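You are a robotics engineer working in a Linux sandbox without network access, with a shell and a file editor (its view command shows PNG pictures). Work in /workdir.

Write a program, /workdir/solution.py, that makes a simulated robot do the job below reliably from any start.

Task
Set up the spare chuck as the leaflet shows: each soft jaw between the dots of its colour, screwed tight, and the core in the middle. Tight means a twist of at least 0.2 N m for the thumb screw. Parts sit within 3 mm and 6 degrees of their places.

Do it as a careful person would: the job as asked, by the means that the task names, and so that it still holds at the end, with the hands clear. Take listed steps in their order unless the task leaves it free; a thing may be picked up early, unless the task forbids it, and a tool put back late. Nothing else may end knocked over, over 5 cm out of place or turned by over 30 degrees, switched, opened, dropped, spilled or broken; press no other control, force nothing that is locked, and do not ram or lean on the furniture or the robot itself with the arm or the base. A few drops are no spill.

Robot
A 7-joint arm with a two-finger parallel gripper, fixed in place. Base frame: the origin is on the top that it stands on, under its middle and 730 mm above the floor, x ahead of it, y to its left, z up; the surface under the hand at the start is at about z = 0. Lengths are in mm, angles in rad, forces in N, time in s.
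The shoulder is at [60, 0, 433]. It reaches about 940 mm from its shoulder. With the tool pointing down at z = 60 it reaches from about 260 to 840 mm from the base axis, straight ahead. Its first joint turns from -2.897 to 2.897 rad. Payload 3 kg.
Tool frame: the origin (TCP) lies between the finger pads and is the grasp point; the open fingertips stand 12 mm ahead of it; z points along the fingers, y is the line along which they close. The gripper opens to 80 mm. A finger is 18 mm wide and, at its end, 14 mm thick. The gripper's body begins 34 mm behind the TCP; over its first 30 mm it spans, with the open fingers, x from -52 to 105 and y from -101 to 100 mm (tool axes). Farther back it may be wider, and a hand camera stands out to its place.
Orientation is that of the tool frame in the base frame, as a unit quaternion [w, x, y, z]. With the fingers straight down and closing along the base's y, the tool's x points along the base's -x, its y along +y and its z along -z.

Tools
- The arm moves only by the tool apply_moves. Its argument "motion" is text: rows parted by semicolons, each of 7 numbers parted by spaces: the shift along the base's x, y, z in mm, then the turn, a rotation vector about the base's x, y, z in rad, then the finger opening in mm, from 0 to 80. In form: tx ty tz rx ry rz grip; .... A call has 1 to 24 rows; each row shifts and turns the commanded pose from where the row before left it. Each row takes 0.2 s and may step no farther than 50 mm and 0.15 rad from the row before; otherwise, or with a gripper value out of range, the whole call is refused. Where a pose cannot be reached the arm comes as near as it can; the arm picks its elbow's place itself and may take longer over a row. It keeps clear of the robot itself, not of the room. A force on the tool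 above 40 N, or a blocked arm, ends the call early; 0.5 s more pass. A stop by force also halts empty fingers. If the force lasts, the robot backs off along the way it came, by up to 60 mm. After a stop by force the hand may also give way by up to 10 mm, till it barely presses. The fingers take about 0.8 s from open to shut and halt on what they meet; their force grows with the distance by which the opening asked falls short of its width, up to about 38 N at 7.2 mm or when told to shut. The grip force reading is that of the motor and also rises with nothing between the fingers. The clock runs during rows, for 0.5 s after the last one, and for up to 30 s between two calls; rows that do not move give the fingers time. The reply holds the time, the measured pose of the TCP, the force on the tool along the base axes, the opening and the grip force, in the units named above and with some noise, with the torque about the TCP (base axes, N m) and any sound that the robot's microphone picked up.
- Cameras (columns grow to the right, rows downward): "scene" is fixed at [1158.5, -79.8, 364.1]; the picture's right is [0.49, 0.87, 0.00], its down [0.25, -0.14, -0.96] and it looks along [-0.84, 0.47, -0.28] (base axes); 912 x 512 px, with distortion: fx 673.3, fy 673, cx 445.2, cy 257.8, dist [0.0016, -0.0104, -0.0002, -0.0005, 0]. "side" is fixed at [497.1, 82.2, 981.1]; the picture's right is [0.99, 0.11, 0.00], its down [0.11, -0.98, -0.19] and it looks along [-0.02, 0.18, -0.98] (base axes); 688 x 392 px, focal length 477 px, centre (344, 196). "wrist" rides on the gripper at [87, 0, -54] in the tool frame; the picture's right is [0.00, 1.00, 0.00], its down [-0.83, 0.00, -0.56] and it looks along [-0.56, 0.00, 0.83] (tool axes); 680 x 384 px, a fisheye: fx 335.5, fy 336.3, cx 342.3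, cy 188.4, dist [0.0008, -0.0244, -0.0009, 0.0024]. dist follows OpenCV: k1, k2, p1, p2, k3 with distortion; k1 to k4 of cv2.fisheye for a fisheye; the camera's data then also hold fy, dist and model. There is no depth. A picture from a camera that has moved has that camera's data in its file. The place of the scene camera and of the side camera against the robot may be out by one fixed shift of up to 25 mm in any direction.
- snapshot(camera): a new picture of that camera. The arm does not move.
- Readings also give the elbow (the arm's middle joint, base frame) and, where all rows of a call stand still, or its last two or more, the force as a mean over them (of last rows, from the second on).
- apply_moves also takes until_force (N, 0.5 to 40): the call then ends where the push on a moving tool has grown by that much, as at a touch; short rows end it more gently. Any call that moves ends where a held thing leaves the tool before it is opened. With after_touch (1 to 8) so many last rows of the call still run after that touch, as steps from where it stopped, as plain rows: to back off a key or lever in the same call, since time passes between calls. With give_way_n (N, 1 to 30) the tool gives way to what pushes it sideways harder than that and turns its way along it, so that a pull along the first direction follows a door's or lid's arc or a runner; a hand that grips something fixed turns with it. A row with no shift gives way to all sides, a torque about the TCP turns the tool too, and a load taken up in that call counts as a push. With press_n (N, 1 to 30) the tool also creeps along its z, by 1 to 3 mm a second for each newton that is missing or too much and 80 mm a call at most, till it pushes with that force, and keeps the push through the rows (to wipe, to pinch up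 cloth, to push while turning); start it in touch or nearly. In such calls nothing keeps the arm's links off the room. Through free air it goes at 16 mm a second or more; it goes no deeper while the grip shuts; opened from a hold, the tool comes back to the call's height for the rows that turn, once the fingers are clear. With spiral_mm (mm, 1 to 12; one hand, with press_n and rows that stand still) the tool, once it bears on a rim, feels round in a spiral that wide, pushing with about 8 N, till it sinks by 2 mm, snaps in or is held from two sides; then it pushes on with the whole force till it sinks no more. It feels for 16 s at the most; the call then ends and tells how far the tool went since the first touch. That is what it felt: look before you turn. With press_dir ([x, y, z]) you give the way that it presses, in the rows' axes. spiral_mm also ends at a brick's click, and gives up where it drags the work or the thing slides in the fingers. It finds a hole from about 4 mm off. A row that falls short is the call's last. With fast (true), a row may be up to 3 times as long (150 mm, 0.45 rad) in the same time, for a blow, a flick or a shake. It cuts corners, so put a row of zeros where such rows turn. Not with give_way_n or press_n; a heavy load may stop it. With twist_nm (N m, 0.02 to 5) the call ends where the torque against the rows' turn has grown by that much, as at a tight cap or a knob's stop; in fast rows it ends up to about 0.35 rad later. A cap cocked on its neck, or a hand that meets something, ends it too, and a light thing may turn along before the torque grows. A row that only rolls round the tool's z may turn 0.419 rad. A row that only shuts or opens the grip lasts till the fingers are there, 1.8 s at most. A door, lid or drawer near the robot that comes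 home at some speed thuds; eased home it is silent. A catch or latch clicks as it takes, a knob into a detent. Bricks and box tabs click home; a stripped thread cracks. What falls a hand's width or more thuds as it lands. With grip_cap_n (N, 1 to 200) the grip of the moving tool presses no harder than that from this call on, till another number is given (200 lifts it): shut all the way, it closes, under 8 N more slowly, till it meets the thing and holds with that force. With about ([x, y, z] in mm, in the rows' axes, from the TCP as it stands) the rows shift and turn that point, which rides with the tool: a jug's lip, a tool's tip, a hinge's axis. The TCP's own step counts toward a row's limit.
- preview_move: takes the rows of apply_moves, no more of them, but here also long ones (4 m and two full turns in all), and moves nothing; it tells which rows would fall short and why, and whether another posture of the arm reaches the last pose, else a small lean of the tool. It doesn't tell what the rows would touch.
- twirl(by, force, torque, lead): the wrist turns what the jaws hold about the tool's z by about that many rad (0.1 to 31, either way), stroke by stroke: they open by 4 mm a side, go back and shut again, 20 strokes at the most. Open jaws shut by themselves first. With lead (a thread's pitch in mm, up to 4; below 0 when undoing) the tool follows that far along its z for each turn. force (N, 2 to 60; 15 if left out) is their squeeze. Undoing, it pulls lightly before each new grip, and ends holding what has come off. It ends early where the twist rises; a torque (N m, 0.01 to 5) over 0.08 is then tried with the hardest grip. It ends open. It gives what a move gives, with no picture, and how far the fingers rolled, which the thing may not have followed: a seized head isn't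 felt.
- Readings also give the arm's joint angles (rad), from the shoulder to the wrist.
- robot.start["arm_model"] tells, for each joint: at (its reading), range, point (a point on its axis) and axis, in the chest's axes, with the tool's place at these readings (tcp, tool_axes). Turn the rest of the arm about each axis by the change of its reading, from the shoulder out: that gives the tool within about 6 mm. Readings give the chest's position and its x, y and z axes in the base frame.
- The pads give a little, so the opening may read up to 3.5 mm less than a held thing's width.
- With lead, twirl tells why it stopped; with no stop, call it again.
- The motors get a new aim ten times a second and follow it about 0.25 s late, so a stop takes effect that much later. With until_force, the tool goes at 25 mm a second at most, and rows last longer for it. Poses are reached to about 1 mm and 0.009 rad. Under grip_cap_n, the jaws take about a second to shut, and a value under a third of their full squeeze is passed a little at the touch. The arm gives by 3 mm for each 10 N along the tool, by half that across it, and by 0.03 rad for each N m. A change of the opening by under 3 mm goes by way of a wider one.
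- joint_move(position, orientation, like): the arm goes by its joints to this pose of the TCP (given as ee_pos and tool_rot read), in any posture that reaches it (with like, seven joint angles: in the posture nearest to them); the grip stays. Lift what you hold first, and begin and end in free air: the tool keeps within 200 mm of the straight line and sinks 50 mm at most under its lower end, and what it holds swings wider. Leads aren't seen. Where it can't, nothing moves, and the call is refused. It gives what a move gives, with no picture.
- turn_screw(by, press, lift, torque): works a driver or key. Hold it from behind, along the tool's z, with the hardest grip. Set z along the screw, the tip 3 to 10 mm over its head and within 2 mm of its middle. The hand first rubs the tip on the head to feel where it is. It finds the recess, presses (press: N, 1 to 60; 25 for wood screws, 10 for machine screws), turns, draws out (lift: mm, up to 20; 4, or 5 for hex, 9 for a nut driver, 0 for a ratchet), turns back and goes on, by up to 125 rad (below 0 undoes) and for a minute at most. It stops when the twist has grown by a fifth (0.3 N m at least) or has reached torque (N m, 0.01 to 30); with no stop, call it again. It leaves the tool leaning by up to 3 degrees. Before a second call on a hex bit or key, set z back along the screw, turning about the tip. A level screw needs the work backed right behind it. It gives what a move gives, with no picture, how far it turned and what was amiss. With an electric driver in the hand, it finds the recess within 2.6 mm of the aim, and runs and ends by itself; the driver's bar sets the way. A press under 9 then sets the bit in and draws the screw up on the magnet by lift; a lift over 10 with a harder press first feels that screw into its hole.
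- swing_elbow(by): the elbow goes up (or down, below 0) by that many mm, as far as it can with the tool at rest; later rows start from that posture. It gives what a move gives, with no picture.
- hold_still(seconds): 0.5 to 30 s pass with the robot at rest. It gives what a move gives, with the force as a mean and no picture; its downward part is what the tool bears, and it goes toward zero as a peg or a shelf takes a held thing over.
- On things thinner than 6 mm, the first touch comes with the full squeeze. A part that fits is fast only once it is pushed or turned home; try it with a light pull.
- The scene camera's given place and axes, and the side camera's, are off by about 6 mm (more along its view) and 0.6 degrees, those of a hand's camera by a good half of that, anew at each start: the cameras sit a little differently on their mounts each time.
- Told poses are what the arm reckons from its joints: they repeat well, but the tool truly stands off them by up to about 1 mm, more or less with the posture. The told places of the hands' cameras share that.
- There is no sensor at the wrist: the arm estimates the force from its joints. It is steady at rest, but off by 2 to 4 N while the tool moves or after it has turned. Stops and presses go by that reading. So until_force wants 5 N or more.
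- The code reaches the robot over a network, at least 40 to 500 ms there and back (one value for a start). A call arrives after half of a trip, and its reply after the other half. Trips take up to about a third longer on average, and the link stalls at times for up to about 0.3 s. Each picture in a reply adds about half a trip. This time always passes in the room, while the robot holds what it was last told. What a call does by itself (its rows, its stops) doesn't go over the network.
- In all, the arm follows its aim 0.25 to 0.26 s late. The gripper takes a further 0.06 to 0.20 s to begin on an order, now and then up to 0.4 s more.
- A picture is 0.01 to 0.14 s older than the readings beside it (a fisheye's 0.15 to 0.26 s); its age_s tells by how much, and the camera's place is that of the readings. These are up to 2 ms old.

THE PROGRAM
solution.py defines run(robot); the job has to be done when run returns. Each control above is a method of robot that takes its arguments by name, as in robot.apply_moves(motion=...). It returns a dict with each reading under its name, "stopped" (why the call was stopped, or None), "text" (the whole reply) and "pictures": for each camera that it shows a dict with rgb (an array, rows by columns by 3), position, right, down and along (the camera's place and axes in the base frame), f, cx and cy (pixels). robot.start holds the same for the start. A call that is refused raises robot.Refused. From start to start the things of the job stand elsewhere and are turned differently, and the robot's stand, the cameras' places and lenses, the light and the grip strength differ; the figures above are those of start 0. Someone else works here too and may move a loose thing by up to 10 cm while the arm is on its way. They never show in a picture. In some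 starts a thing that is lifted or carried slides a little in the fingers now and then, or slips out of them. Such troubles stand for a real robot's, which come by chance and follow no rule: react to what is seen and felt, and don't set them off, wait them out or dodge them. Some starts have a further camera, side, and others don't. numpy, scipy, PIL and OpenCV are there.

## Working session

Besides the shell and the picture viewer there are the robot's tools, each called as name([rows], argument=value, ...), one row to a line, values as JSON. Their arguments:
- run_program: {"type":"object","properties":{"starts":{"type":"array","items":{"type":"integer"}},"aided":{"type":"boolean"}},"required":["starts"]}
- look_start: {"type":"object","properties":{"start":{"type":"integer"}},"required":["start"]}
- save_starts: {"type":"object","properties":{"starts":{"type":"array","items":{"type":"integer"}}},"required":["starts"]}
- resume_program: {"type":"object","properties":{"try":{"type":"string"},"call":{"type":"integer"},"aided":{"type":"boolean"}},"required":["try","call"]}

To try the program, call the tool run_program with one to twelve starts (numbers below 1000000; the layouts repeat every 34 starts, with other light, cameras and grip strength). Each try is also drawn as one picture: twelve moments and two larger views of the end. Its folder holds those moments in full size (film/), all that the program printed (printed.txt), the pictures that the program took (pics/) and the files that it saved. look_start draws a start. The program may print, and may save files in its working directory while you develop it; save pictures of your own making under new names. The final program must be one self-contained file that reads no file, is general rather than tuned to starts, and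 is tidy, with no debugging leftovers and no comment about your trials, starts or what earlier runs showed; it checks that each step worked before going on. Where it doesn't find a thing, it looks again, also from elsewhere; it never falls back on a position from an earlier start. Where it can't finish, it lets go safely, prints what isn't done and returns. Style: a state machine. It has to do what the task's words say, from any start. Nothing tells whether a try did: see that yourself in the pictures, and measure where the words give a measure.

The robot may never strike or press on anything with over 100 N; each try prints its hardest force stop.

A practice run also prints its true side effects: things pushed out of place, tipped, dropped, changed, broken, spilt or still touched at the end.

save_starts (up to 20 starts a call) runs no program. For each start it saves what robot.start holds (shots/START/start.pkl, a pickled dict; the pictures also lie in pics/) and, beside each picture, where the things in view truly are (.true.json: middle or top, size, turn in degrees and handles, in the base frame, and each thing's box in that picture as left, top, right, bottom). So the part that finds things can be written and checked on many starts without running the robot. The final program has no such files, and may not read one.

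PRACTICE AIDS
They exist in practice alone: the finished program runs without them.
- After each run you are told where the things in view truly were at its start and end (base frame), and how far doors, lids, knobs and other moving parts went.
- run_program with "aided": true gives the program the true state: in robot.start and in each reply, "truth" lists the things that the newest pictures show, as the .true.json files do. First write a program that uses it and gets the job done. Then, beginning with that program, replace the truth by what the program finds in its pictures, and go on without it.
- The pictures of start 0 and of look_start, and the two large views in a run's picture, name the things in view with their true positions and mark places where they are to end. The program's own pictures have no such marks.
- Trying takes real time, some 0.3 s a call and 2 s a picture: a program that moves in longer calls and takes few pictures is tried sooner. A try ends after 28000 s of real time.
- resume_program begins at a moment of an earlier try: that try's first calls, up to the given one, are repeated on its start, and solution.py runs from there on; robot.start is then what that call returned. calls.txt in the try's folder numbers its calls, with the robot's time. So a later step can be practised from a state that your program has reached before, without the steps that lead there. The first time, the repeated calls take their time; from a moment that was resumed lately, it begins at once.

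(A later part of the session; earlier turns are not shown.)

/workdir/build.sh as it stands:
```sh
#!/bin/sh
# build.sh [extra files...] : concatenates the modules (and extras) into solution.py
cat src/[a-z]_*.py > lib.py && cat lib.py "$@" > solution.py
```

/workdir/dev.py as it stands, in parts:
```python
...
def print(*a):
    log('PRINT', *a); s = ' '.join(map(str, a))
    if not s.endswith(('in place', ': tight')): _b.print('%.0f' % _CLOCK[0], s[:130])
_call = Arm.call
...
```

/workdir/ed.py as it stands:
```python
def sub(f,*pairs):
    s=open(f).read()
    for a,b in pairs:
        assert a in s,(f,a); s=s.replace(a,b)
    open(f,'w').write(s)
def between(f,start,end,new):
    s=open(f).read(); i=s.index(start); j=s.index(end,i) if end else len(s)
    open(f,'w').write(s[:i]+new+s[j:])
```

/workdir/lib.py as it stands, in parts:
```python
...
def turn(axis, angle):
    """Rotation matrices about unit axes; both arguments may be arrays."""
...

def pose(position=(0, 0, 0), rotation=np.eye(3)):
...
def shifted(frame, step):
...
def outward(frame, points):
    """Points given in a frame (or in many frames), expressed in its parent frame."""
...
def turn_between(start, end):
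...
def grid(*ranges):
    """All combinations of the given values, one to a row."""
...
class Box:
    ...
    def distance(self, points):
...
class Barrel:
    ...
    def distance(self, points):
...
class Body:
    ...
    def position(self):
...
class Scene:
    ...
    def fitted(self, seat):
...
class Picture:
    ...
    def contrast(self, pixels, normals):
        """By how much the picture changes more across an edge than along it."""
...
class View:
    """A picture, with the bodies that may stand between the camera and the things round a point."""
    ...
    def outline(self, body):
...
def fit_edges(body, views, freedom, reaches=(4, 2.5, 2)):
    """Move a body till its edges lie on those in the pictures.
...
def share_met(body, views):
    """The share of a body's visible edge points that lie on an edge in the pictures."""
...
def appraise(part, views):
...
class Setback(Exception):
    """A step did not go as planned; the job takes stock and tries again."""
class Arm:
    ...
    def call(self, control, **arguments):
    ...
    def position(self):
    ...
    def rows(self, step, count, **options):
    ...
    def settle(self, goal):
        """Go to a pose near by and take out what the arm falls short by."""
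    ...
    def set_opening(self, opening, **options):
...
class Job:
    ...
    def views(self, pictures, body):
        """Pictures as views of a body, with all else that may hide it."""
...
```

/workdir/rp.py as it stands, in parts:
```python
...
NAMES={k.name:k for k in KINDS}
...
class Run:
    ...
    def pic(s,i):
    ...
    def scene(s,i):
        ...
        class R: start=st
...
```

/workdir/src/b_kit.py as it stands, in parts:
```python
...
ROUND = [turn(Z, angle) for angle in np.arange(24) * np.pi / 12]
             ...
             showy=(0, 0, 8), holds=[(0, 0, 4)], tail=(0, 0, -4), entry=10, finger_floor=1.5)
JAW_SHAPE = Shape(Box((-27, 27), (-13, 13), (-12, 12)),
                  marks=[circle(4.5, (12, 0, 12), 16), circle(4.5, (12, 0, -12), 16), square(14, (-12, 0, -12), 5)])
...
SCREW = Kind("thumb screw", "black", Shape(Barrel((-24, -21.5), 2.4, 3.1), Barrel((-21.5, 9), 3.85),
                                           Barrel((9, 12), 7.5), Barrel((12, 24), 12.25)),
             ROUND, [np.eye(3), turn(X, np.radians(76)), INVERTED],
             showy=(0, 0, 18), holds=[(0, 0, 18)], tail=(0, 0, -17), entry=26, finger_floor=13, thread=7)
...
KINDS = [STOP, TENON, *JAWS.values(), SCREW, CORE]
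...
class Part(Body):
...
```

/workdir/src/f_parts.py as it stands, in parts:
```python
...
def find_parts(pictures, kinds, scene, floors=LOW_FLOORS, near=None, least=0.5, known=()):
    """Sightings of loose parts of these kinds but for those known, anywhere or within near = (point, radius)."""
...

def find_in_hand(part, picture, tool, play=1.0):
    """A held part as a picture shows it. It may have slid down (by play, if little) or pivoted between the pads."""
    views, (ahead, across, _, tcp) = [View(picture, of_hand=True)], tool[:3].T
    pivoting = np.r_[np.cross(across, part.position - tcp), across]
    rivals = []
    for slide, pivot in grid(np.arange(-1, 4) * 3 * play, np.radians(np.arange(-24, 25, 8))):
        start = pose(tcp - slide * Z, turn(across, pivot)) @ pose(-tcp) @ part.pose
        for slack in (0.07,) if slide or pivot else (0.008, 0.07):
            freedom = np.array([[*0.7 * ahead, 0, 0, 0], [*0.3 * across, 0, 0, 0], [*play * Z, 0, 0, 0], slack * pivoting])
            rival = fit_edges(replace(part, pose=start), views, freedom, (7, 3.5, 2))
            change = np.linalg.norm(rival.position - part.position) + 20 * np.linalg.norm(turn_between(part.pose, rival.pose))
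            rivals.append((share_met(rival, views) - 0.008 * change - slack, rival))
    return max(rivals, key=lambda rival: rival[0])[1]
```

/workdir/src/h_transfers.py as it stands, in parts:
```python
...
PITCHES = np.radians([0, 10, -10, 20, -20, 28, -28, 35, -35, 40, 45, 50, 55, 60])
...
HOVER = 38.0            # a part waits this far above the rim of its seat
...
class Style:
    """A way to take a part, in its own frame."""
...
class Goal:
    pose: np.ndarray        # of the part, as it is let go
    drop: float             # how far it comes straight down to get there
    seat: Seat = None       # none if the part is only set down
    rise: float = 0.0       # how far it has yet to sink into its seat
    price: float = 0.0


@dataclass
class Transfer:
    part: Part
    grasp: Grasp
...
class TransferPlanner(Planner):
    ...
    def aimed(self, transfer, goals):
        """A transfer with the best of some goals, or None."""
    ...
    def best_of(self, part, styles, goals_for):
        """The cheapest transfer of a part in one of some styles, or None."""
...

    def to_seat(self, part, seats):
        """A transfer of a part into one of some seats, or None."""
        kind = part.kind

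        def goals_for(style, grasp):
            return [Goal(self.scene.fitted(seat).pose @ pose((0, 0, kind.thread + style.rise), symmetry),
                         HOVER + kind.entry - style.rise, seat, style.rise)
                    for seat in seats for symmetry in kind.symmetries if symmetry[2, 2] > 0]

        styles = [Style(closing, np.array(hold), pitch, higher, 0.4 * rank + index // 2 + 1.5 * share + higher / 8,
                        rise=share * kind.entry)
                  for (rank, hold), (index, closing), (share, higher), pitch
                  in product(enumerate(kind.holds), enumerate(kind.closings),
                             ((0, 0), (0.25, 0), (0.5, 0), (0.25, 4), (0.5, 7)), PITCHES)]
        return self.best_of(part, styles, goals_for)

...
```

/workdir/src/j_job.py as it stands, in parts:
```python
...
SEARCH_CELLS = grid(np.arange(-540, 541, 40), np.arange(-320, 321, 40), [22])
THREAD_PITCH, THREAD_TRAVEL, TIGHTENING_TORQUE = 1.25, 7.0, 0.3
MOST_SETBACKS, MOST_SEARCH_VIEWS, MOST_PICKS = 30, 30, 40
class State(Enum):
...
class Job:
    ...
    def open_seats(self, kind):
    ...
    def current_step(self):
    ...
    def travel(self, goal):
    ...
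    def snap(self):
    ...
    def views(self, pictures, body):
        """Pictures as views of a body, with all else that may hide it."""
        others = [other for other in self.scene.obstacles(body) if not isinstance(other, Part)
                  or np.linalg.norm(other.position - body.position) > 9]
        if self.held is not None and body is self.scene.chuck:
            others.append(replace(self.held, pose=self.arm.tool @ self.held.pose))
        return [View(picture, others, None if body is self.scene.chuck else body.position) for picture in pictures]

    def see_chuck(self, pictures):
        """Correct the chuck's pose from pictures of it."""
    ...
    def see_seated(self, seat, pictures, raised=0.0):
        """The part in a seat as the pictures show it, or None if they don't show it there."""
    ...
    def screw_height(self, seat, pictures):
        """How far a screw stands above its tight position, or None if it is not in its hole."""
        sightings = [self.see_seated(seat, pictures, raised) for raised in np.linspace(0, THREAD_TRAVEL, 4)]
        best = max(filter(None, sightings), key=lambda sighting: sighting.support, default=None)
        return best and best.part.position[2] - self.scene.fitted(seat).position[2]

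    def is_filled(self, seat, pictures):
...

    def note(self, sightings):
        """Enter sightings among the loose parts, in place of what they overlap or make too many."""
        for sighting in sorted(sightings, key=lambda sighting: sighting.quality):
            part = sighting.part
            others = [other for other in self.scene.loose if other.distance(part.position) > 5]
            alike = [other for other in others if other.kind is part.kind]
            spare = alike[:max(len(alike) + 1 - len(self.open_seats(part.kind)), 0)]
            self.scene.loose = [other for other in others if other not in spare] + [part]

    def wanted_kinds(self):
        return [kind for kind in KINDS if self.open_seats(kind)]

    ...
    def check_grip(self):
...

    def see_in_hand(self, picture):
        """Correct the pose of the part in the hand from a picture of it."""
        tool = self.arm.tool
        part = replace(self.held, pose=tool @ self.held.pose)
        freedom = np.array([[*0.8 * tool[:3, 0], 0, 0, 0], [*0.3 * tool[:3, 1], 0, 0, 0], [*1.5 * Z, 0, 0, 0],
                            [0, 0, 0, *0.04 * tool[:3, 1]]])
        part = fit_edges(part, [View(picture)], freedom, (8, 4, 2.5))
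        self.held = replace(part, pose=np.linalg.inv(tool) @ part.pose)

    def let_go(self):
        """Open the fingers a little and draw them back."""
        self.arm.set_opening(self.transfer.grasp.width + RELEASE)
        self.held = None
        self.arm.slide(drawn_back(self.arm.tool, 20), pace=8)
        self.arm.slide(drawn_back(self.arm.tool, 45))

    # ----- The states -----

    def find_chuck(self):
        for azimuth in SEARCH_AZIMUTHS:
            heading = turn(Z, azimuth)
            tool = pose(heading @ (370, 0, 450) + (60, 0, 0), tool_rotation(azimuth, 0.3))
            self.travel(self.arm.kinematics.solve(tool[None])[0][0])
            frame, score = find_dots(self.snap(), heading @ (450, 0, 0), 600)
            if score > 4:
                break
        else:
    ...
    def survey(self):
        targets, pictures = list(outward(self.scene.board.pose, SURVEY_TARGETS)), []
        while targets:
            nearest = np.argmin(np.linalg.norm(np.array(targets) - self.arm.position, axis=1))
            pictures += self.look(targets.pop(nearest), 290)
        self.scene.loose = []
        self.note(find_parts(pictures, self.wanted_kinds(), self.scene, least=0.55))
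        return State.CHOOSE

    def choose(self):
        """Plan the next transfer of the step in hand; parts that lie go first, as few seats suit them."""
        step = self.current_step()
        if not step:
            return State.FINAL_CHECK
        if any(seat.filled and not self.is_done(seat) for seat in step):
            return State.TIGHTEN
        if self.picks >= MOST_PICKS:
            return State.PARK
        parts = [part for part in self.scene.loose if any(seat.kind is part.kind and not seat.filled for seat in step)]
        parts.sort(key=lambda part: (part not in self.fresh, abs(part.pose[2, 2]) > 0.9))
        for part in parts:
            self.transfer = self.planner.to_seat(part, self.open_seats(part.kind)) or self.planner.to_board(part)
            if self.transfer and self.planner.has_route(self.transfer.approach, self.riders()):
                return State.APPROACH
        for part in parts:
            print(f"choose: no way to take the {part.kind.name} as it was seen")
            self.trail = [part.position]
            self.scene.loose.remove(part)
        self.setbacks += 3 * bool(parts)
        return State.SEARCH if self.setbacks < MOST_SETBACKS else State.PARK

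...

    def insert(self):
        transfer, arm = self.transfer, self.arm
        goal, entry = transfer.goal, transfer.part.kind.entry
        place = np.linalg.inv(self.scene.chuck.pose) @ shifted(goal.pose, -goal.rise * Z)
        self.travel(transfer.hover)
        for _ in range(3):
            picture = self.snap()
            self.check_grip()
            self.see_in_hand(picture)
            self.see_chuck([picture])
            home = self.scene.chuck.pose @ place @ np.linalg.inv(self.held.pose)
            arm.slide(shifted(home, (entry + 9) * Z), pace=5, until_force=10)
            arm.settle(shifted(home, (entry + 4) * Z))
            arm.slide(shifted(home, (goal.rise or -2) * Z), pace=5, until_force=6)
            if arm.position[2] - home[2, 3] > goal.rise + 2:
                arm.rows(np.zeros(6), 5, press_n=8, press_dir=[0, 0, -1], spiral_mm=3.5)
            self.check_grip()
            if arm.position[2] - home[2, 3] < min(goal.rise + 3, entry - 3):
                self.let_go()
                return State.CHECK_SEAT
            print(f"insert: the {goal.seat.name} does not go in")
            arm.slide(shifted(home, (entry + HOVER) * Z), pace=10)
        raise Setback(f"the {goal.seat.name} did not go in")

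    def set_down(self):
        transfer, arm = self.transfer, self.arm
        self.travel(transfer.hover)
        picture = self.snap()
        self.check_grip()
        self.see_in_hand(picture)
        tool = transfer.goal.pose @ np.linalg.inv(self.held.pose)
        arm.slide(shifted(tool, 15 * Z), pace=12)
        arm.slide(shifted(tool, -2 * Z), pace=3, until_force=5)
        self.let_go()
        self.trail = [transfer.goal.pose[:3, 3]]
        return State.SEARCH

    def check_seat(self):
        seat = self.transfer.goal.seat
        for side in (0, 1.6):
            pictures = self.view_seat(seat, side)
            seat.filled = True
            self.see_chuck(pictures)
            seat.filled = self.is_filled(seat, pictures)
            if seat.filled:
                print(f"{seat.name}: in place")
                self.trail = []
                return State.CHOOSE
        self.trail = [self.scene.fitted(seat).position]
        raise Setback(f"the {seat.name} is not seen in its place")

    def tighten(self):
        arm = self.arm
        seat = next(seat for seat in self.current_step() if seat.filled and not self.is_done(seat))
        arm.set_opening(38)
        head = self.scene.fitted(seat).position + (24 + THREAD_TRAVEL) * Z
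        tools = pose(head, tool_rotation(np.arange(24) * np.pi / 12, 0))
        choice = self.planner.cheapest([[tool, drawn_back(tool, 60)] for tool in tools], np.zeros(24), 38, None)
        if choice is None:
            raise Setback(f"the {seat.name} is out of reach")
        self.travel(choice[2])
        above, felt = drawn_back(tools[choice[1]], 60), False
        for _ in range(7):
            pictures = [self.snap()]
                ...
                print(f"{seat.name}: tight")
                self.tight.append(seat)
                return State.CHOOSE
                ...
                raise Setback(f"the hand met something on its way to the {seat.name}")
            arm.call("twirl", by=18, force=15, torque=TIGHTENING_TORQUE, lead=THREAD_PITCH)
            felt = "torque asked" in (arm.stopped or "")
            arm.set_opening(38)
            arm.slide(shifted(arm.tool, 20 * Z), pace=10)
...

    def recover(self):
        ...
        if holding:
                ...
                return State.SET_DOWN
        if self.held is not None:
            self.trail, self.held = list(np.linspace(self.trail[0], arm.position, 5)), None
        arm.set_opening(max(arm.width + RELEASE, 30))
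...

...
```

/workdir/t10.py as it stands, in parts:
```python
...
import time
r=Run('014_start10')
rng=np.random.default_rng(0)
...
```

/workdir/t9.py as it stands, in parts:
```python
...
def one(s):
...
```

```bash
cd /workdir && export OMP_NUM_THREADS=1 OPENBLAS_NUM_THREADS=1 && python3 - <<'E'
from ed import *
between('src/f_parts.py','def find_in_hand',None,'''def find_in_hand(part, picture, tool):
    """A held part as a picture shows it: it may have slid down or pivoted between the pads."""
    views, (ahead, across, _, tcp) = [View(picture, of_hand=True)], tool[:3].T
    shifts = np.c_[[0.7 * ahead, 0.3 * across, Z], np.zeros((3, 3))]
    pivoting = np.r_[np.cross(across, part.position - tcp), across]
    rivals = []
    for slide, pivot in grid(np.arange(-3, 13, 3), np.arange(-4, 5) * 0.11):
        start = replace(part, pose=pose(tcp - slide * Z, turn(across, pivot)) @ pose(-tcp) @ part.pose)
        for slack in (0.06,) if slide or pivot else (0.008, 0.06):
            rival = fit_edges(start, views, np.r_[shifts, [slack * pivoting]], (7, 3.5, 2))
            change = np.linalg.norm(np.r_[rival.position - part.position, 30 * turn_between(part.pose, rival.pose)])
            rivals.append((share_met(rival, views) - 0.004 * change - slack, rival))
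    return max(rivals, key=lambda rival: rival[0])[1]


''')
sub('src/b_kit.py',('Box((-27, 27), (-13, 13), (-12, 12))','Box((-26.7, 26.7), (-12.9, 12.9), (-11.75, 11.75))'))
J='src/j_job.py'
sub(J,('THREAD_PITCH, THREAD_TRAVEL, TIGHTENING_TORQUE = 1.25, 7.0, 0.3','''# Where a part is tried in turn, along and across the camera's view from where its seat is seen.
TRIES = ((0, 0), (1.6, 0), (-1.6, 0), (0, 1.4), (0, -1.4), (3.2, 0), (-3.2, 0))
THREAD_PITCH, TIGHTENING_TORQUE = 1.25, 0.32'''),
('np.linspace(0, THREAD_TRAVEL, 4)','np.linspace(0, SCREW.thread + 2, 5)'),
('''        if self.held is not None and body is self.scene.chuck:
''','''        if self.held is not None:
'''))
between(J,'    def note(self, sightings):','    def wanted_kinds','''    def note(self, sightings):
        """Enter sightings among the loose parts, in place of what they overlap."""
        for sighting in sightings:
            part = sighting.part
            self.scene.loose = [other for other in self.scene.loose if other.distance(part.position) > 5] + [part]

''')
between(J,'    def see_in_hand','    def let_go','''    def see_in_hand(self, picture):
        """Correct the pose of the part in the hand. If it has slid, its way to the goal is planned anew."""
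        self.check_grip()
        tool, grasp = self.arm.tool, self.transfer.grasp
        part = find_in_hand(replace(self.held, pose=tool @ self.held.pose), picture, tool)
        held = np.linalg.inv(tool) @ part.pose
        self.held = replace(part, pose=held)
        if np.linalg.norm(np.r_[held[:3, 3] - grasp.held[:3, 3], 45 * turn_between(grasp.held, held)]) > 4:
            print(f"the {part.kind.name} has slid in the fingers")
            grasp.tool, grasp.held = grasp.tool @ grasp.held @ np.linalg.inv(held), held
            transfer = self.planner.aimed(self.transfer, self.planner.goals_like(self.transfer.goal, part.kind))
            if transfer is None:
                raise Setback(f"the {part.kind.name} cannot be put in its place as it is held")
            self.transfer = transfer
            self.travel(transfer.hover)

    def offset_of_mouth(self, seat, picture):
        """How far the hole that a screw must enter lies beside its thread; the jaw has some play."""
        if seat.kind is SCREW:
            jaw = self.scene.steps[2][self.scene.steps[3].index(seat)]
            sighting = self.see_seated(jaw, [picture])
            if sighting:
                return (outward(sighting.part.pose, JAW_HOLE) - outward(self.scene.fitted(jaw).pose, JAW_HOLE))[0] * (1, 1, 0)
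        return np.zeros(3)

''')
sub('src/b_kit.py',('JAW_SHAPE = Shape','JAW_HOLE = np.array([[12.0, 0, 12]])\nJAW_SHAPE = Shape'))
sub(J,('''        self.scene.loose = []
        self.note(find_parts(pictures, self.wanted_kinds(), self.scene, least=0.55))
''','''        self.scene.loose = []
        sightings = find_parts(pictures, self.wanted_kinds(), self.scene, least=0.55)
        for kind in KINDS:
            alike = sorted((sighting for sighting in sightings if sighting.part.kind is kind),
                           key=lambda sighting: -sighting.quality)
            self.note(alike[:len(self.open_seats(kind))])
'''),
('''        step = self.current_step()
        if not step:
''','''        step = self.current_step()
        self.scene.loose = [part for part in self.scene.loose if self.open_seats(part.kind)]
        if not step:
'''))
between(J,'    def insert(self):','    def check_seat','''    def insert(self):
        """Lower the part into its seat. A screw would tilt in the fingers if it were rubbed round the rim."""
        arm, kind, seat = self.arm, self.held.kind, self.transfer.goal.seat
        self.travel(self.transfer.hover)
        for along, across in TRIES if kind is SCREW else TRIES[:3]:
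            picture, hover = self.snap(), arm.tool
            self.see_chuck([picture])
            offset = self.offset_of_mouth(seat, picture) + along * np.cross(Z, hover[:3, 1]) + across * hover[:3, 1]
            self.see_in_hand(picture)
            goal = self.transfer.goal
            home = self.scene.chuck.pose @ goal.place @ np.linalg.inv(self.held.pose)
            arm.slide(shifted(home, offset + (kind.entry + 10) * Z), pace=5, until_force=10)
            arm.settle(shifted(home, offset + (kind.entry + 5) * Z))
            arm.slide(shifted(home, (goal.rise or -2) * Z), pace=2.5, until_force=6)
            if kind is not SCREW and arm.position[2] - home[2, 3] > goal.rise + 2:
                arm.rows(np.zeros(6), 5, press_n=8, press_dir=[0, 0, -1], spiral_mm=3.5)
            self.check_grip()
            if -4 < arm.position[2] - home[2, 3] < min(goal.rise + 3.5, kind.entry - 3):
                self.let_go()
                return State.CHECK_SEAT
            print(f"insert: the {seat.name} does not go in")
            arm.slide(shifted(arm.tool, (home[2, 3] + kind.entry + 6 - arm.position[2]) * Z), pace=8)
            arm.slide(shifted(home, (kind.entry + HOVER) * Z), pace=12)
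        raise Setback(f"the {seat.name} did not go in")

    def set_down(self):
        self.travel(self.transfer.hover)
        self.see_in_hand(self.snap())
        goal = self.transfer.goal.pose
        tool = goal @ np.linalg.inv(self.held.pose)
        self.arm.slide(shifted(tool, 15 * Z), pace=12)
        self.arm.slide(shifted(tool, -2 * Z), pace=3, until_force=5)
        self.let_go()
        self.trail = [goal[:3, 3]]
        return State.SEARCH

''')
sub(J,('(24 + THREAD_TRAVEL)','(24 + SCREW.thread)'),
('''            arm.call("twirl", by=18, force=15, torque=TIGHTENING_TORQUE, lead=THREAD_PITCH)
            felt = "torque asked" in (arm.stopped or "")
''','''            felt = height < 1.5 and self.resists_turning() or self.twirls_home()
'''),
('''    def let_go(self):''','''    def resists_turning(self):
        """Grip the screw between the fingers and turn it a little; whether it took the tightening torque."""
        self.arm.set_opening(0)
        self.arm.rows(np.r_[0, 0, 0, -0.04 * Z], 14, twist_nm=TIGHTENING_TORQUE + 0.03)
        return "torque grew" in (self.arm.stopped or "")

    def twirls_home(self):
        """Give the screw between the fingers some turns; whether it took the tightening torque."""
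        self.arm.call("twirl", by=18, force=15, torque=TIGHTENING_TORQUE, lead=THREAD_PITCH)
        return "torque asked" in (self.arm.stopped or "")

    def let_go(self):'''),
('''                seat.filled = self.is_filled(seat, pictures)
        return State.CHOOSE if self.current_step() else State.PARK''','''                seat.filled = self.is_filled(seat, pictures)
        return State.CHOOSE if self.current_step() else State.PARK'''))
H='src/h_transfers.py'
sub(H,('''    price: float = 0.0


@dataclass
class Transfer''','''    price: float = 0.0
    place: np.ndarray = None    # where it comes to rest in its seat, in the chuck's frame


@dataclass
class Transfer'''))
between(H,'    def to_seat(self','        styles = [Style(closing, np.array(hold), pitch, higher, 0.4 * rank + index // 2','''    def seat_goals(self, seats, rise):
        """Goals that let a part go that far above one of some seats."""
        kind = seats[0].kind
        places = [(seat, seat.place @ pose(kind.thread * Z, symmetry))
                  for seat in seats for symmetry in kind.symmetries if symmetry[2, 2] > 0]
        return [Goal(shifted(self.scene.chuck.pose @ place, rise * Z), HOVER + kind.entry - rise, seat, rise,
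                     rise / 5, place) for seat, place in places]

    def goals_like(self, goal, kind):
        """Goals that serve as well as a given one."""
        if goal.seat is None:
            return [replace(goal, pose=pose(goal.pose[:3, 3], yaw @ goal.pose[:3, :3])) for yaw in ROUND]
        return [other for share in (0, 0.25, 0.5) for other in self.seat_goals([goal.seat], share * kind.entry)]

    def to_seat(self, part, seats):
        """A transfer of a part into one of some seats, or None."""
        kind = part.kind
''')
sub(H,('''                             ((0, 0), (0.25, 0), (0.5, 0), (0.25, 4), (0.5, 7)), PITCHES)]
        return self.best_of(part, styles, goals_for)''','''                             ((0, 0), (0.25, 0), (0.5, 0), (0.25, 4), (0.5, 7)), PITCHES)]
        return self.best_of(part, styles, lambda style, grasp: self.seat_goals(seats, style.rise))'''),
('rise / 5, place)','rise / kind.entry, place)'),('index // 2 + 1.5 * share + higher / 8','index // 2 + 0.5 * share + higher / 8'))
E
./build.sh dev.py; timeout 500 python3 t10.py | cut -c1-120;  timeout 400 python3 t9.py 0 1 13 20 22 2>&1 | cut -c1-260 | tail -20
```

```text
15 depth  moved [-0.16 -0.17  0.23] 1.3 vs truth [-0.11  0.17  0.13] tilt 1.1/0 met 0.75 0.4s ['0.3/0.9/1', '0.2/-0.3/0'
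18 tenon  moved [-0.49  0.51 -0.08] 0.7 vs truth [0.52 0.56 0.33] tilt 0.9/0 met 0.61 0.2s ['0.2/-0.2/0', '0.2/-0.4/1', 
21 tenon  moved [-1.21  0.03  1.05] -2.6 vs truth [-0.98 -0.39  0.55] tilt 2.4/0 met 0.75 0.2s ['0.4/0.4/1', '0.1/-0.1/0
24 tenon  moved [-1.16  0.56  2.35] -1.9 vs truth [-1.18  0.72  1.45] tilt 2.0/0 met 0.73 0.2s ['0.2/-0.1/1', '0.3/-0.0/
27 red so moved [0.25 0.11 0.22] -0.1 vs truth [-0.2  -0.31  0.61] tilt 0.1/0 met 0.74 0.3s ['0.4/0.4/1', '0.3/0.4/1', '
30 blue s moved [ 0.15  0.39 -0.1 ] 0.3 vs truth [-0.38  0.54 -0.2 ] tilt 0.4/0 met 0.85 0.3s ['0.1/0.2/0', '0.3/0.1/0',
33 yellow moved [-0.24  0.05  0.2 ] -0.1 vs truth [ 0.05 -0.22  0.1 ] tilt 0.3/0 met 0.87 0.3s ['0.2/0.2/0', '0.2/-0.0/0
36 thumb  moved [-0.24 -0.13  0.28] 0.1 vs truth [-0.72 -0.24  0.6 ] tilt 0.1/0 met 0.59 0.4s ['0.3/0.4/0', '0.2/-0.2/1'
37 thumb  moved [ 2.83  0.26 -1.32] 7.2 vs truth [-1.22  0.03  0.86] tilt 7.3/12 met 0.52 0.4s ['2.1/0.7/3', '3.6/0.9/6'
58 thumb  moved [0.36 0.17 0.37] 0.2 vs truth [-1.29  0.41  1.07] tilt 0.6/0 met 0.75 0.5s ['0.6/-0.1/1', '0.5/-0.1/1', 
65 thumb  moved [0.17 0.17 0.59] 0.3 vs truth [-0.51  0.18  0.59] tilt 0.5/1 met 0.76 0.5s ['0.4/0.3/0', '1.1/0.3/1', '0
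75 thumb  moved [-0.27  0.09 -0.43] 0.0 vs truth [-0.15 -0.42  0.48] tilt 0.2/1 met 0.58 0.5s ['0.3/0.1/0', '0.8/0.2/1',
82 core moved [-0.13  0.39 -0.08] -0.2 vs truth [0.33 0.29 0.1 ] tilt 0.2/0 met 0.55 0.6s ['0.2/1.6/2', '0.3/1.7/2', '0.
0 5s ten p40>50 r5 $7.2
1 21s ten p28>28 r2 $5.1; yel p-10>10 r0 $2.5; thu p10>10 r0 $2.1; thu p35>35 r0 $3.1
13 25s ten p-10>10 r2 $2.1; ten p35>35 r0 $4.3; ten p-20>20 r2 $3.1; STAGE thu p40>26 r0 $4.6; thu p-10>66 r6 $4.4
20 -
22 17s ten p20>20 r2 $3.0; red p0>0 r0 $2.1; yel p10>10 r0 $2.0; thu p-20>56 r6 $3.4; thu p20>20 r6 $1.6
```

```bash
cd /workdir && export OMP_NUM_THREADS=1 OPENBLAS_NUM_THREADS=1 && python3 - <<'E'
from ed import *
between('src/f_parts.py','def find_in_hand',None,'''def find_in_hand(part, picture, tool):
    """A held part as a picture shows it. It may have slid or pivoted between the pads, if that fits clearly better."""
    views, (ahead, across, _, tcp) = [View(picture, of_hand=True)], tool[:3].T
    ways = np.r_[np.c_[[ahead, across, Z], np.zeros((3, 3))], [np.r_[np.cross(across, part.position - tcp), across]]]
    unmoved = fit_edges(part, views, np.diag([0.35, 0.3, 0.7, 0.008]) @ ways, (6, 3.5, 2))
    rivals = [(share_met(unmoved, views) + 0.02 + 6 / (len(views[0].outline(part).points) + 1), unmoved)]
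    for slide, pivot in grid(np.arange(-3, 13, 3), np.arange(-4, 5) * 0.11):
        start = replace(part, pose=pose(tcp - slide * Z, turn(across, pivot)) @ pose(-tcp) @ part.pose)
        rival = fit_edges(start, views, np.diag([0.6, 0.3, 2, 0.1]) @ ways, (7, 4, 3, 2))
        change = np.linalg.norm(np.r_[rival.position - part.position, 30 * turn_between(part.pose, rival.pose)])
        rivals.append((share_met(rival, views) - 0.004 * change, rival))
    return max(rivals, key=lambda rival: rival[0])[1]


''')
E
./build.sh dev.py; timeout 500 python3 t10.py | cut -c1-190
```

```text
15 depth  moved [-0.1  -0.17  0.18] 1.2 vs truth [-0.06  0.17  0.08] tilt 1.0/0 met 0.73 0.5s ['0.0/-0.1/0', '0.1/-0.1/0', '0.2/0.2/0', '0.3/-0.4/0']
18 tenon  moved [-0.15  0.49 -0.43] 0.0 vs truth [ 0.86  0.54 -0.02] tilt 0.3/0 met 0.54 0.3s ['0.3/0.3/0', '0.2/-0.3/0', '1.4/-1.0/3', '1.8/-1.5/3']
21 tenon  moved [-0.1   0.17  0.46] -0.3 vs truth [ 0.13 -0.25 -0.04] tilt 0.1/0 met 0.50 0.3s ['0.4/1.2/0', '1.1/-0.1/3', '1.0/-0.2/2', '1.4/-0.6/2']
24 tenon  moved [-0.82  0.62  2.04] -2.2 vs truth [-0.84  0.77  1.14] tilt 2.4/0 met 0.74 0.3s ['0.1/0.0/0', '0.1/0.1/0', '0.1/0.0/0', '0.5/-0.3/0']
27 red so moved [0.13 0.12 0.28] -0.2 vs truth [-0.33 -0.3   0.67] tilt 0.2/0 met 0.74 0.4s ['0.4/0.3/1', '0.3/0.3/1', '0.5/0.4/1', '0.0/0.1/1']
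30 blue s moved [ 0.05  0.39 -0.09] 0.3 vs truth [-0.48  0.54 -0.2 ] tilt 0.4/0 met 0.83 0.4s ['0.3/0.0/0', '0.3/-0.0/0', '0.3/-0.1/1', '0.0/-0.2/0']
33 yellow moved [-0.33  0.05  0.21] -0.2 vs truth [-0.04 -0.22  0.11] tilt 0.4/0 met 0.90 0.4s ['0.1/0.0/0', '0.1/0.0/0', '0.1/0.1/0', '0.2/-0.1/0']
36 thumb  moved [-0.07 -0.14  0.15] 0.1 vs truth [-0.54 -0.25  0.47] tilt 0.1/0 met 0.59 0.5s ['0.2/-0.2/1', '0.2/-0.2/1', '0.3/-0.0/0', '0.2/-0.6/1']
37 thumb  moved [ 0.06  0.26 -0.58] -0.0 vs truth [-3.99  0.03  1.59] tilt 0.2/12 met 0.45 0.5s ['8.8/2.5/11', '9.4/2.3/13', '5.1/1.4/6', '9.1/2.0/13']
58 thumb  moved [0.22 0.17 0.46] 0.2 vs truth [-1.44  0.41  1.15] tilt 0.6/0 met 0.75 0.5s ['0.5/0.0/1', '0.7/-0.0/1', '0.7/0.1/1', '0.3/-0.2/1']
65 thumb  moved [0.17 0.17 0.58] 0.3 vs truth [-0.51  0.18  0.58] tilt 0.5/1 met 0.76 0.5s ['0.6/0.1/1', '0.5/-0.1/1', '0.6/0.0/1', '0.4/-0.2/1']
75 thumb  moved [-0.26  0.08 -0.43] 0.0 vs truth [-0.14 -0.43  0.48] tilt 0.2/1 met 0.58 0.6s ['0.3/0.2/0', '0.3/0.1/0', '0.5/0.1/0', '0.0/0.0/0']
82 core moved [-0.08  0.39 -0.12] -0.3 vs truth [0.38 0.29 0.07] tilt 0.3/0 met 0.55 0.7s ['0.1/1.0/1', '0.1/1.1/1', '0.1/1.0/1', '0.2/0.4/1']
```

```bash
cd /workdir && export OMP_NUM_THREADS=1 OPENBLAS_NUM_THREADS=1 && cat > t11.py <<'E'
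from rp import *
r=Run('014_start10')
def sharp(b,v,s):
    o=v[0].outline(b); return np.tanh(np.maximum(v[0].picture.contrast(o.pixels,o.normals),0)/s).sum()/(len(o.pixels)+3)
S=[share_met,lambda b,v:sharp(b,v,.03),lambda b,v:sharp(b,v,.08),lambda b,v:appraise(b,v).quality]
for i,m in enumerate(r.meta):
  if m['held']:
    picture=r.pic(i); k=NAMES[m['held'][0]]; tool=m['tool']; part=Part(k.shape,tool@m['held'][1],k)
    if k is SCREW and i!=75 and i!=37: part.pose=part.pose@pose((0,0,1))
    views, (ahead, across, _, tcp) = [View(picture, of_hand=True)], tool[:3].T
    ways = np.r_[np.c_[[ahead, across, Z], np.zeros((3, 3))], [np.r_[np.cross(across, part.position - tcp), across]]]
    un = fit_edges(part, views, np.diag([0.35, 0.3, 0.7, 0.008]) @ ways, (6, 3.5, 2)); R=[]
    for slide, pivot in grid(np.arange(-3, 13, 3), np.arange(-4, 5) * 0.11):
        start = replace(part, pose=pose(tcp - slide * Z, turn(across, pivot)) @ pose(-tcp) @ part.pose)
        R.append(fit_edges(start, views, np.diag([0.6, 0.3, 2, 0.1]) @ ways, (7, 4, 3, 2)))
    out=[]
    for f in S:
        sc=[f(q,views) for q in R]; b=R[np.argmax(sc)]
        far=[s for s,q in zip(sc,R) if np.linalg.norm(np.r_[q.position-b.position,30*turn_between(q.pose,b.pose)])>4.5]
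        out.append('%.2f>%.2f(%4.1f,%3.0f)far%.2f'%(f(un,views),max(sc),(b.position-part.position)[2],np.degrees(turn_between(part.pose,b.pose))@across,max(far)))
    print(i,k.name[:4],len(views[0].outline(part).points),' | '.join(out))
E
timeout 500 python3 t11.py
```

```text
15 dept 174 0.62>0.73(-0.2,  1)far0.38 | 0.84>0.86( 0.1,  1)far0.64 | 0.69>0.71( 0.1,  1)far0.48 | 0.80>0.81(-0.2,  1)far0.73
18 teno 49 0.54>0.66(-0.9, -3)far0.58 | 0.75>0.75( 0.3,  0)far0.70 | 0.62>0.62( 0.3,  0)far0.59 | 0.80>0.80( 0.3,  0)far0.69
21 teno 49 0.50>0.62(-0.7, -3)far0.62 | 0.69>0.77(-0.9, -3)far0.68 | 0.53>0.61(-0.9, -3)far0.56 | 0.72>0.77(-0.9, -3)far0.69
24 teno 50 0.41>0.74(-2.0, -2)far0.60 | 0.82>0.87(-2.2, -2)far0.79 | 0.60>0.70(-2.2, -2)far0.59 | 0.54>0.56(-1.0,  6)far0.56
27 red  163 0.74>0.79(-0.0,  1)far0.42 | 0.96>0.96(-0.5,  0)far0.72 | 0.88>0.89(-0.1, -0)far0.59 | 0.97>0.97(-0.5,  0)far0.80
30 blue 158 0.83>0.88( 0.0,  1)far0.32 | 0.95>0.96( 0.2, -1)far0.68 | 0.85>0.86( 0.0,  1)far0.46 | 0.97>0.97( 0.2, -1)far0.74
33 yell 160 0.84>0.90(-0.2, -0)far0.38 | 0.94>0.95(-0.3,  0)far0.68 | 0.89>0.90(-0.2, -0)far0.58 | 0.83>0.84( 0.2, -1)far0.72
36 thum 132 0.59>0.62(-0.3,  0)far0.52 | 0.78>0.79(-0.3,  1)far0.66 | 0.69>0.70(-0.2,  1)far0.56 | 0.68>0.68(-0.3,  1)far0.58
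37 thum 133 0.45>0.54( 3.0, 10)far0.49 | 0.58>0.80( 3.8, 13)far0.63 | 0.49>0.70( 3.8, 13)far0.49 | 0.54>0.73( 3.8, 13)far0.55
58 thum 147 0.75>0.79(-0.5,  1)far0.46 | 0.83>0.84(-0.5,  1)far0.65 | 0.73>0.74(-0.5,  1)far0.54 | 0.72>0.72(-0.5,  1)far0.55
65 thum 145 0.76>0.80(-0.5,  1)far0.50 | 0.83>0.86(-0.5,  1)far0.67 | 0.75>0.77(-0.5,  1)far0.54 | 0.76>0.77(-0.6,  1)far0.58
75 thum 189 0.58>0.58( 0.5,  0)far0.48 | 0.76>0.76( 0.5,  0)far0.69 | 0.66>0.66( 0.5,  0)far0.56 | 0.68>0.68( 0.5,  0)far0.63
82 core 338 0.55>0.59( 1.2, -2)far0.35 | 0.73>0.73( 0.7, -1)far0.54 | 0.59>0.60( 0.7, -1)far0.43 | 0.72>0.72( 0.7, -1)far0.57
```

```bash
cd /workdir && export OMP_NUM_THREADS=1 OPENBLAS_NUM_THREADS=1 && python3 - <<'E'
from ed import *
sub('src/f_parts.py',
('''    unmoved = fit_edges(''','''
    def sharpness(rival, bonus=0):
        outline = views[0].outline(rival)
        contrast = np.maximum(picture.contrast(outline.pixels, outline.normals), 0)
        return (np.tanh(contrast / 0.06).sum() + bonus) / (len(contrast) + 3)

    unmoved = fit_edges('''),
('(share_met(unmoved, views) + 0.02 + 6 / (len(views[0].outline(part).points) + 1), unmoved)','(sharpness(unmoved, 3) + 0.02, unmoved)'),
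('(share_met(rival, views) - 0.004 * change, rival)','(sharpness(rival) - 0.004 * change, rival)'))
sub('dev.py',("    if not s.endswith(('in place', ': tight')): _b.print('%.0f' % _CLOCK[0], s[:130])","    if s.startswith(('Not done', 'The chuck')): _b.print('%.0f' % _CLOCK[0], s[:130])"))
E
./build.sh dev.py; timeout 500 python3 t10.py | cut -c1-190; python3 -m pyflakes solution.py 2>&1 | head
```

```text
15 depth  moved [-0.03 -0.17  0.44] -0.2 vs truth [0.01 0.18 0.34] tilt 0.5/0 met 0.62 0.5s ['0.5/0.4/1', '0.5/0.4/1', '0.6/0.5/1', '0.1/-0.1/2']
18 tenon  moved [-0.15  0.49 -0.43] 0.0 vs truth [ 0.86  0.54 -0.02] tilt 0.3/0 met 0.54 0.3s ['0.3/0.3/0', '0.2/-0.3/0', '0.1/-0.1/0', '0.8/-0.9/1']
21 tenon  moved [-1.03  0.35  0.89] -2.9 vs truth [-0.8  -0.07  0.39] tilt 2.7/0 met 0.54 0.3s ['0.5/0.2/1', '0.4/0.3/1', '0.5/0.2/0', '0.3/-0.2/1']
24 tenon  moved [-0.94  0.59  2.15] -2.2 vs truth [-0.96  0.74  1.25] tilt 2.4/0 met 0.73 0.3s ['0.0/0.0/0', '0.0/0.1/1', '0.0/0.1/0', '0.5/-0.4/0']
27 red so moved [0.13 0.12 0.28] -0.2 vs truth [-0.33 -0.3   0.67] tilt 0.2/0 met 0.74 0.4s ['0.1/0.7/0', '0.0/0.2/0', '0.1/0.2/0', '0.4/0.0/1']
30 blue s moved [ 0.05  0.39 -0.09] 0.3 vs truth [-0.48  0.54 -0.2 ] tilt 0.4/0 met 0.83 0.4s ['0.1/0.3/0', '0.3/-0.0/0', '0.4/-0.0/1', '0.0/-0.2/0']
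33 yellow moved [-0.11  0.06  0.12] -0.0 vs truth [ 0.18 -0.22  0.02] tilt 0.3/0 met 0.84 0.4s ['0.1/0.3/0', '0.2/-0.3/0', '0.1/-0.2/0', '0.6/-0.2/0']
36 thumb  moved [-0.07 -0.14  0.15] 0.1 vs truth [-0.54 -0.25  0.47] tilt 0.1/0 met 0.59 0.5s ['0.4/0.6/0', '0.2/-0.2/1', '0.6/-0.0/1', '0.1/-0.6/1']
37 thumb  moved [ 5.39  0.27 -2.8 ] 12.8 vs truth [ 1.34  0.04 -0.63] tilt 13.0/12 met 0.41 0.5s ['0.3/-0.5/0', '0.7/-0.7/0', '0.2/0.2/0', '1.0/-1.1/0']
58 thumb  moved [0.22 0.17 0.46] 0.2 vs truth [-1.44  0.41  1.15] tilt 0.6/0 met 0.75 0.5s ['0.3/0.3/0', '0.7/0.1/1', '1.1/0.0/1', '0.3/-0.2/1']
65 thumb  moved [0.17 0.17 0.58] 0.3 vs truth [-0.51  0.18  0.58] tilt 0.5/1 met 0.76 0.5s ['0.2/0.4/0', '0.7/0.0/1', '0.8/0.1/1', '0.1/-0.4/1']
75 thumb  moved [-0.26  0.08 -0.43] 0.0 vs truth [-0.14 -0.43  0.48] tilt 0.2/1 met 0.58 0.6s ['0.3/0.2/0', '0.3/0.1/0', '0.5/0.1/0', '0.7/-0.0/0']
82 core moved [-0.08  0.39 -0.12] -0.3 vs truth [0.38 0.29 0.07] tilt 0.3/0 met 0.55 0.8s ['0.1/0.5/1', '0.0/0.6/1', '0.0/0.6/1', '0.2/0.4/1']
python3.13: No module named pyflakes
```

```bash
cd /workdir && sed -i 's/sharpness(unmoved, 3)/sharpness(unmoved, 5)/' src/f_parts.py && ./build.sh dev.py && python3 -c "import ast;ast.parse(open('solution.py').read())"
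```

```text
(no output)
```

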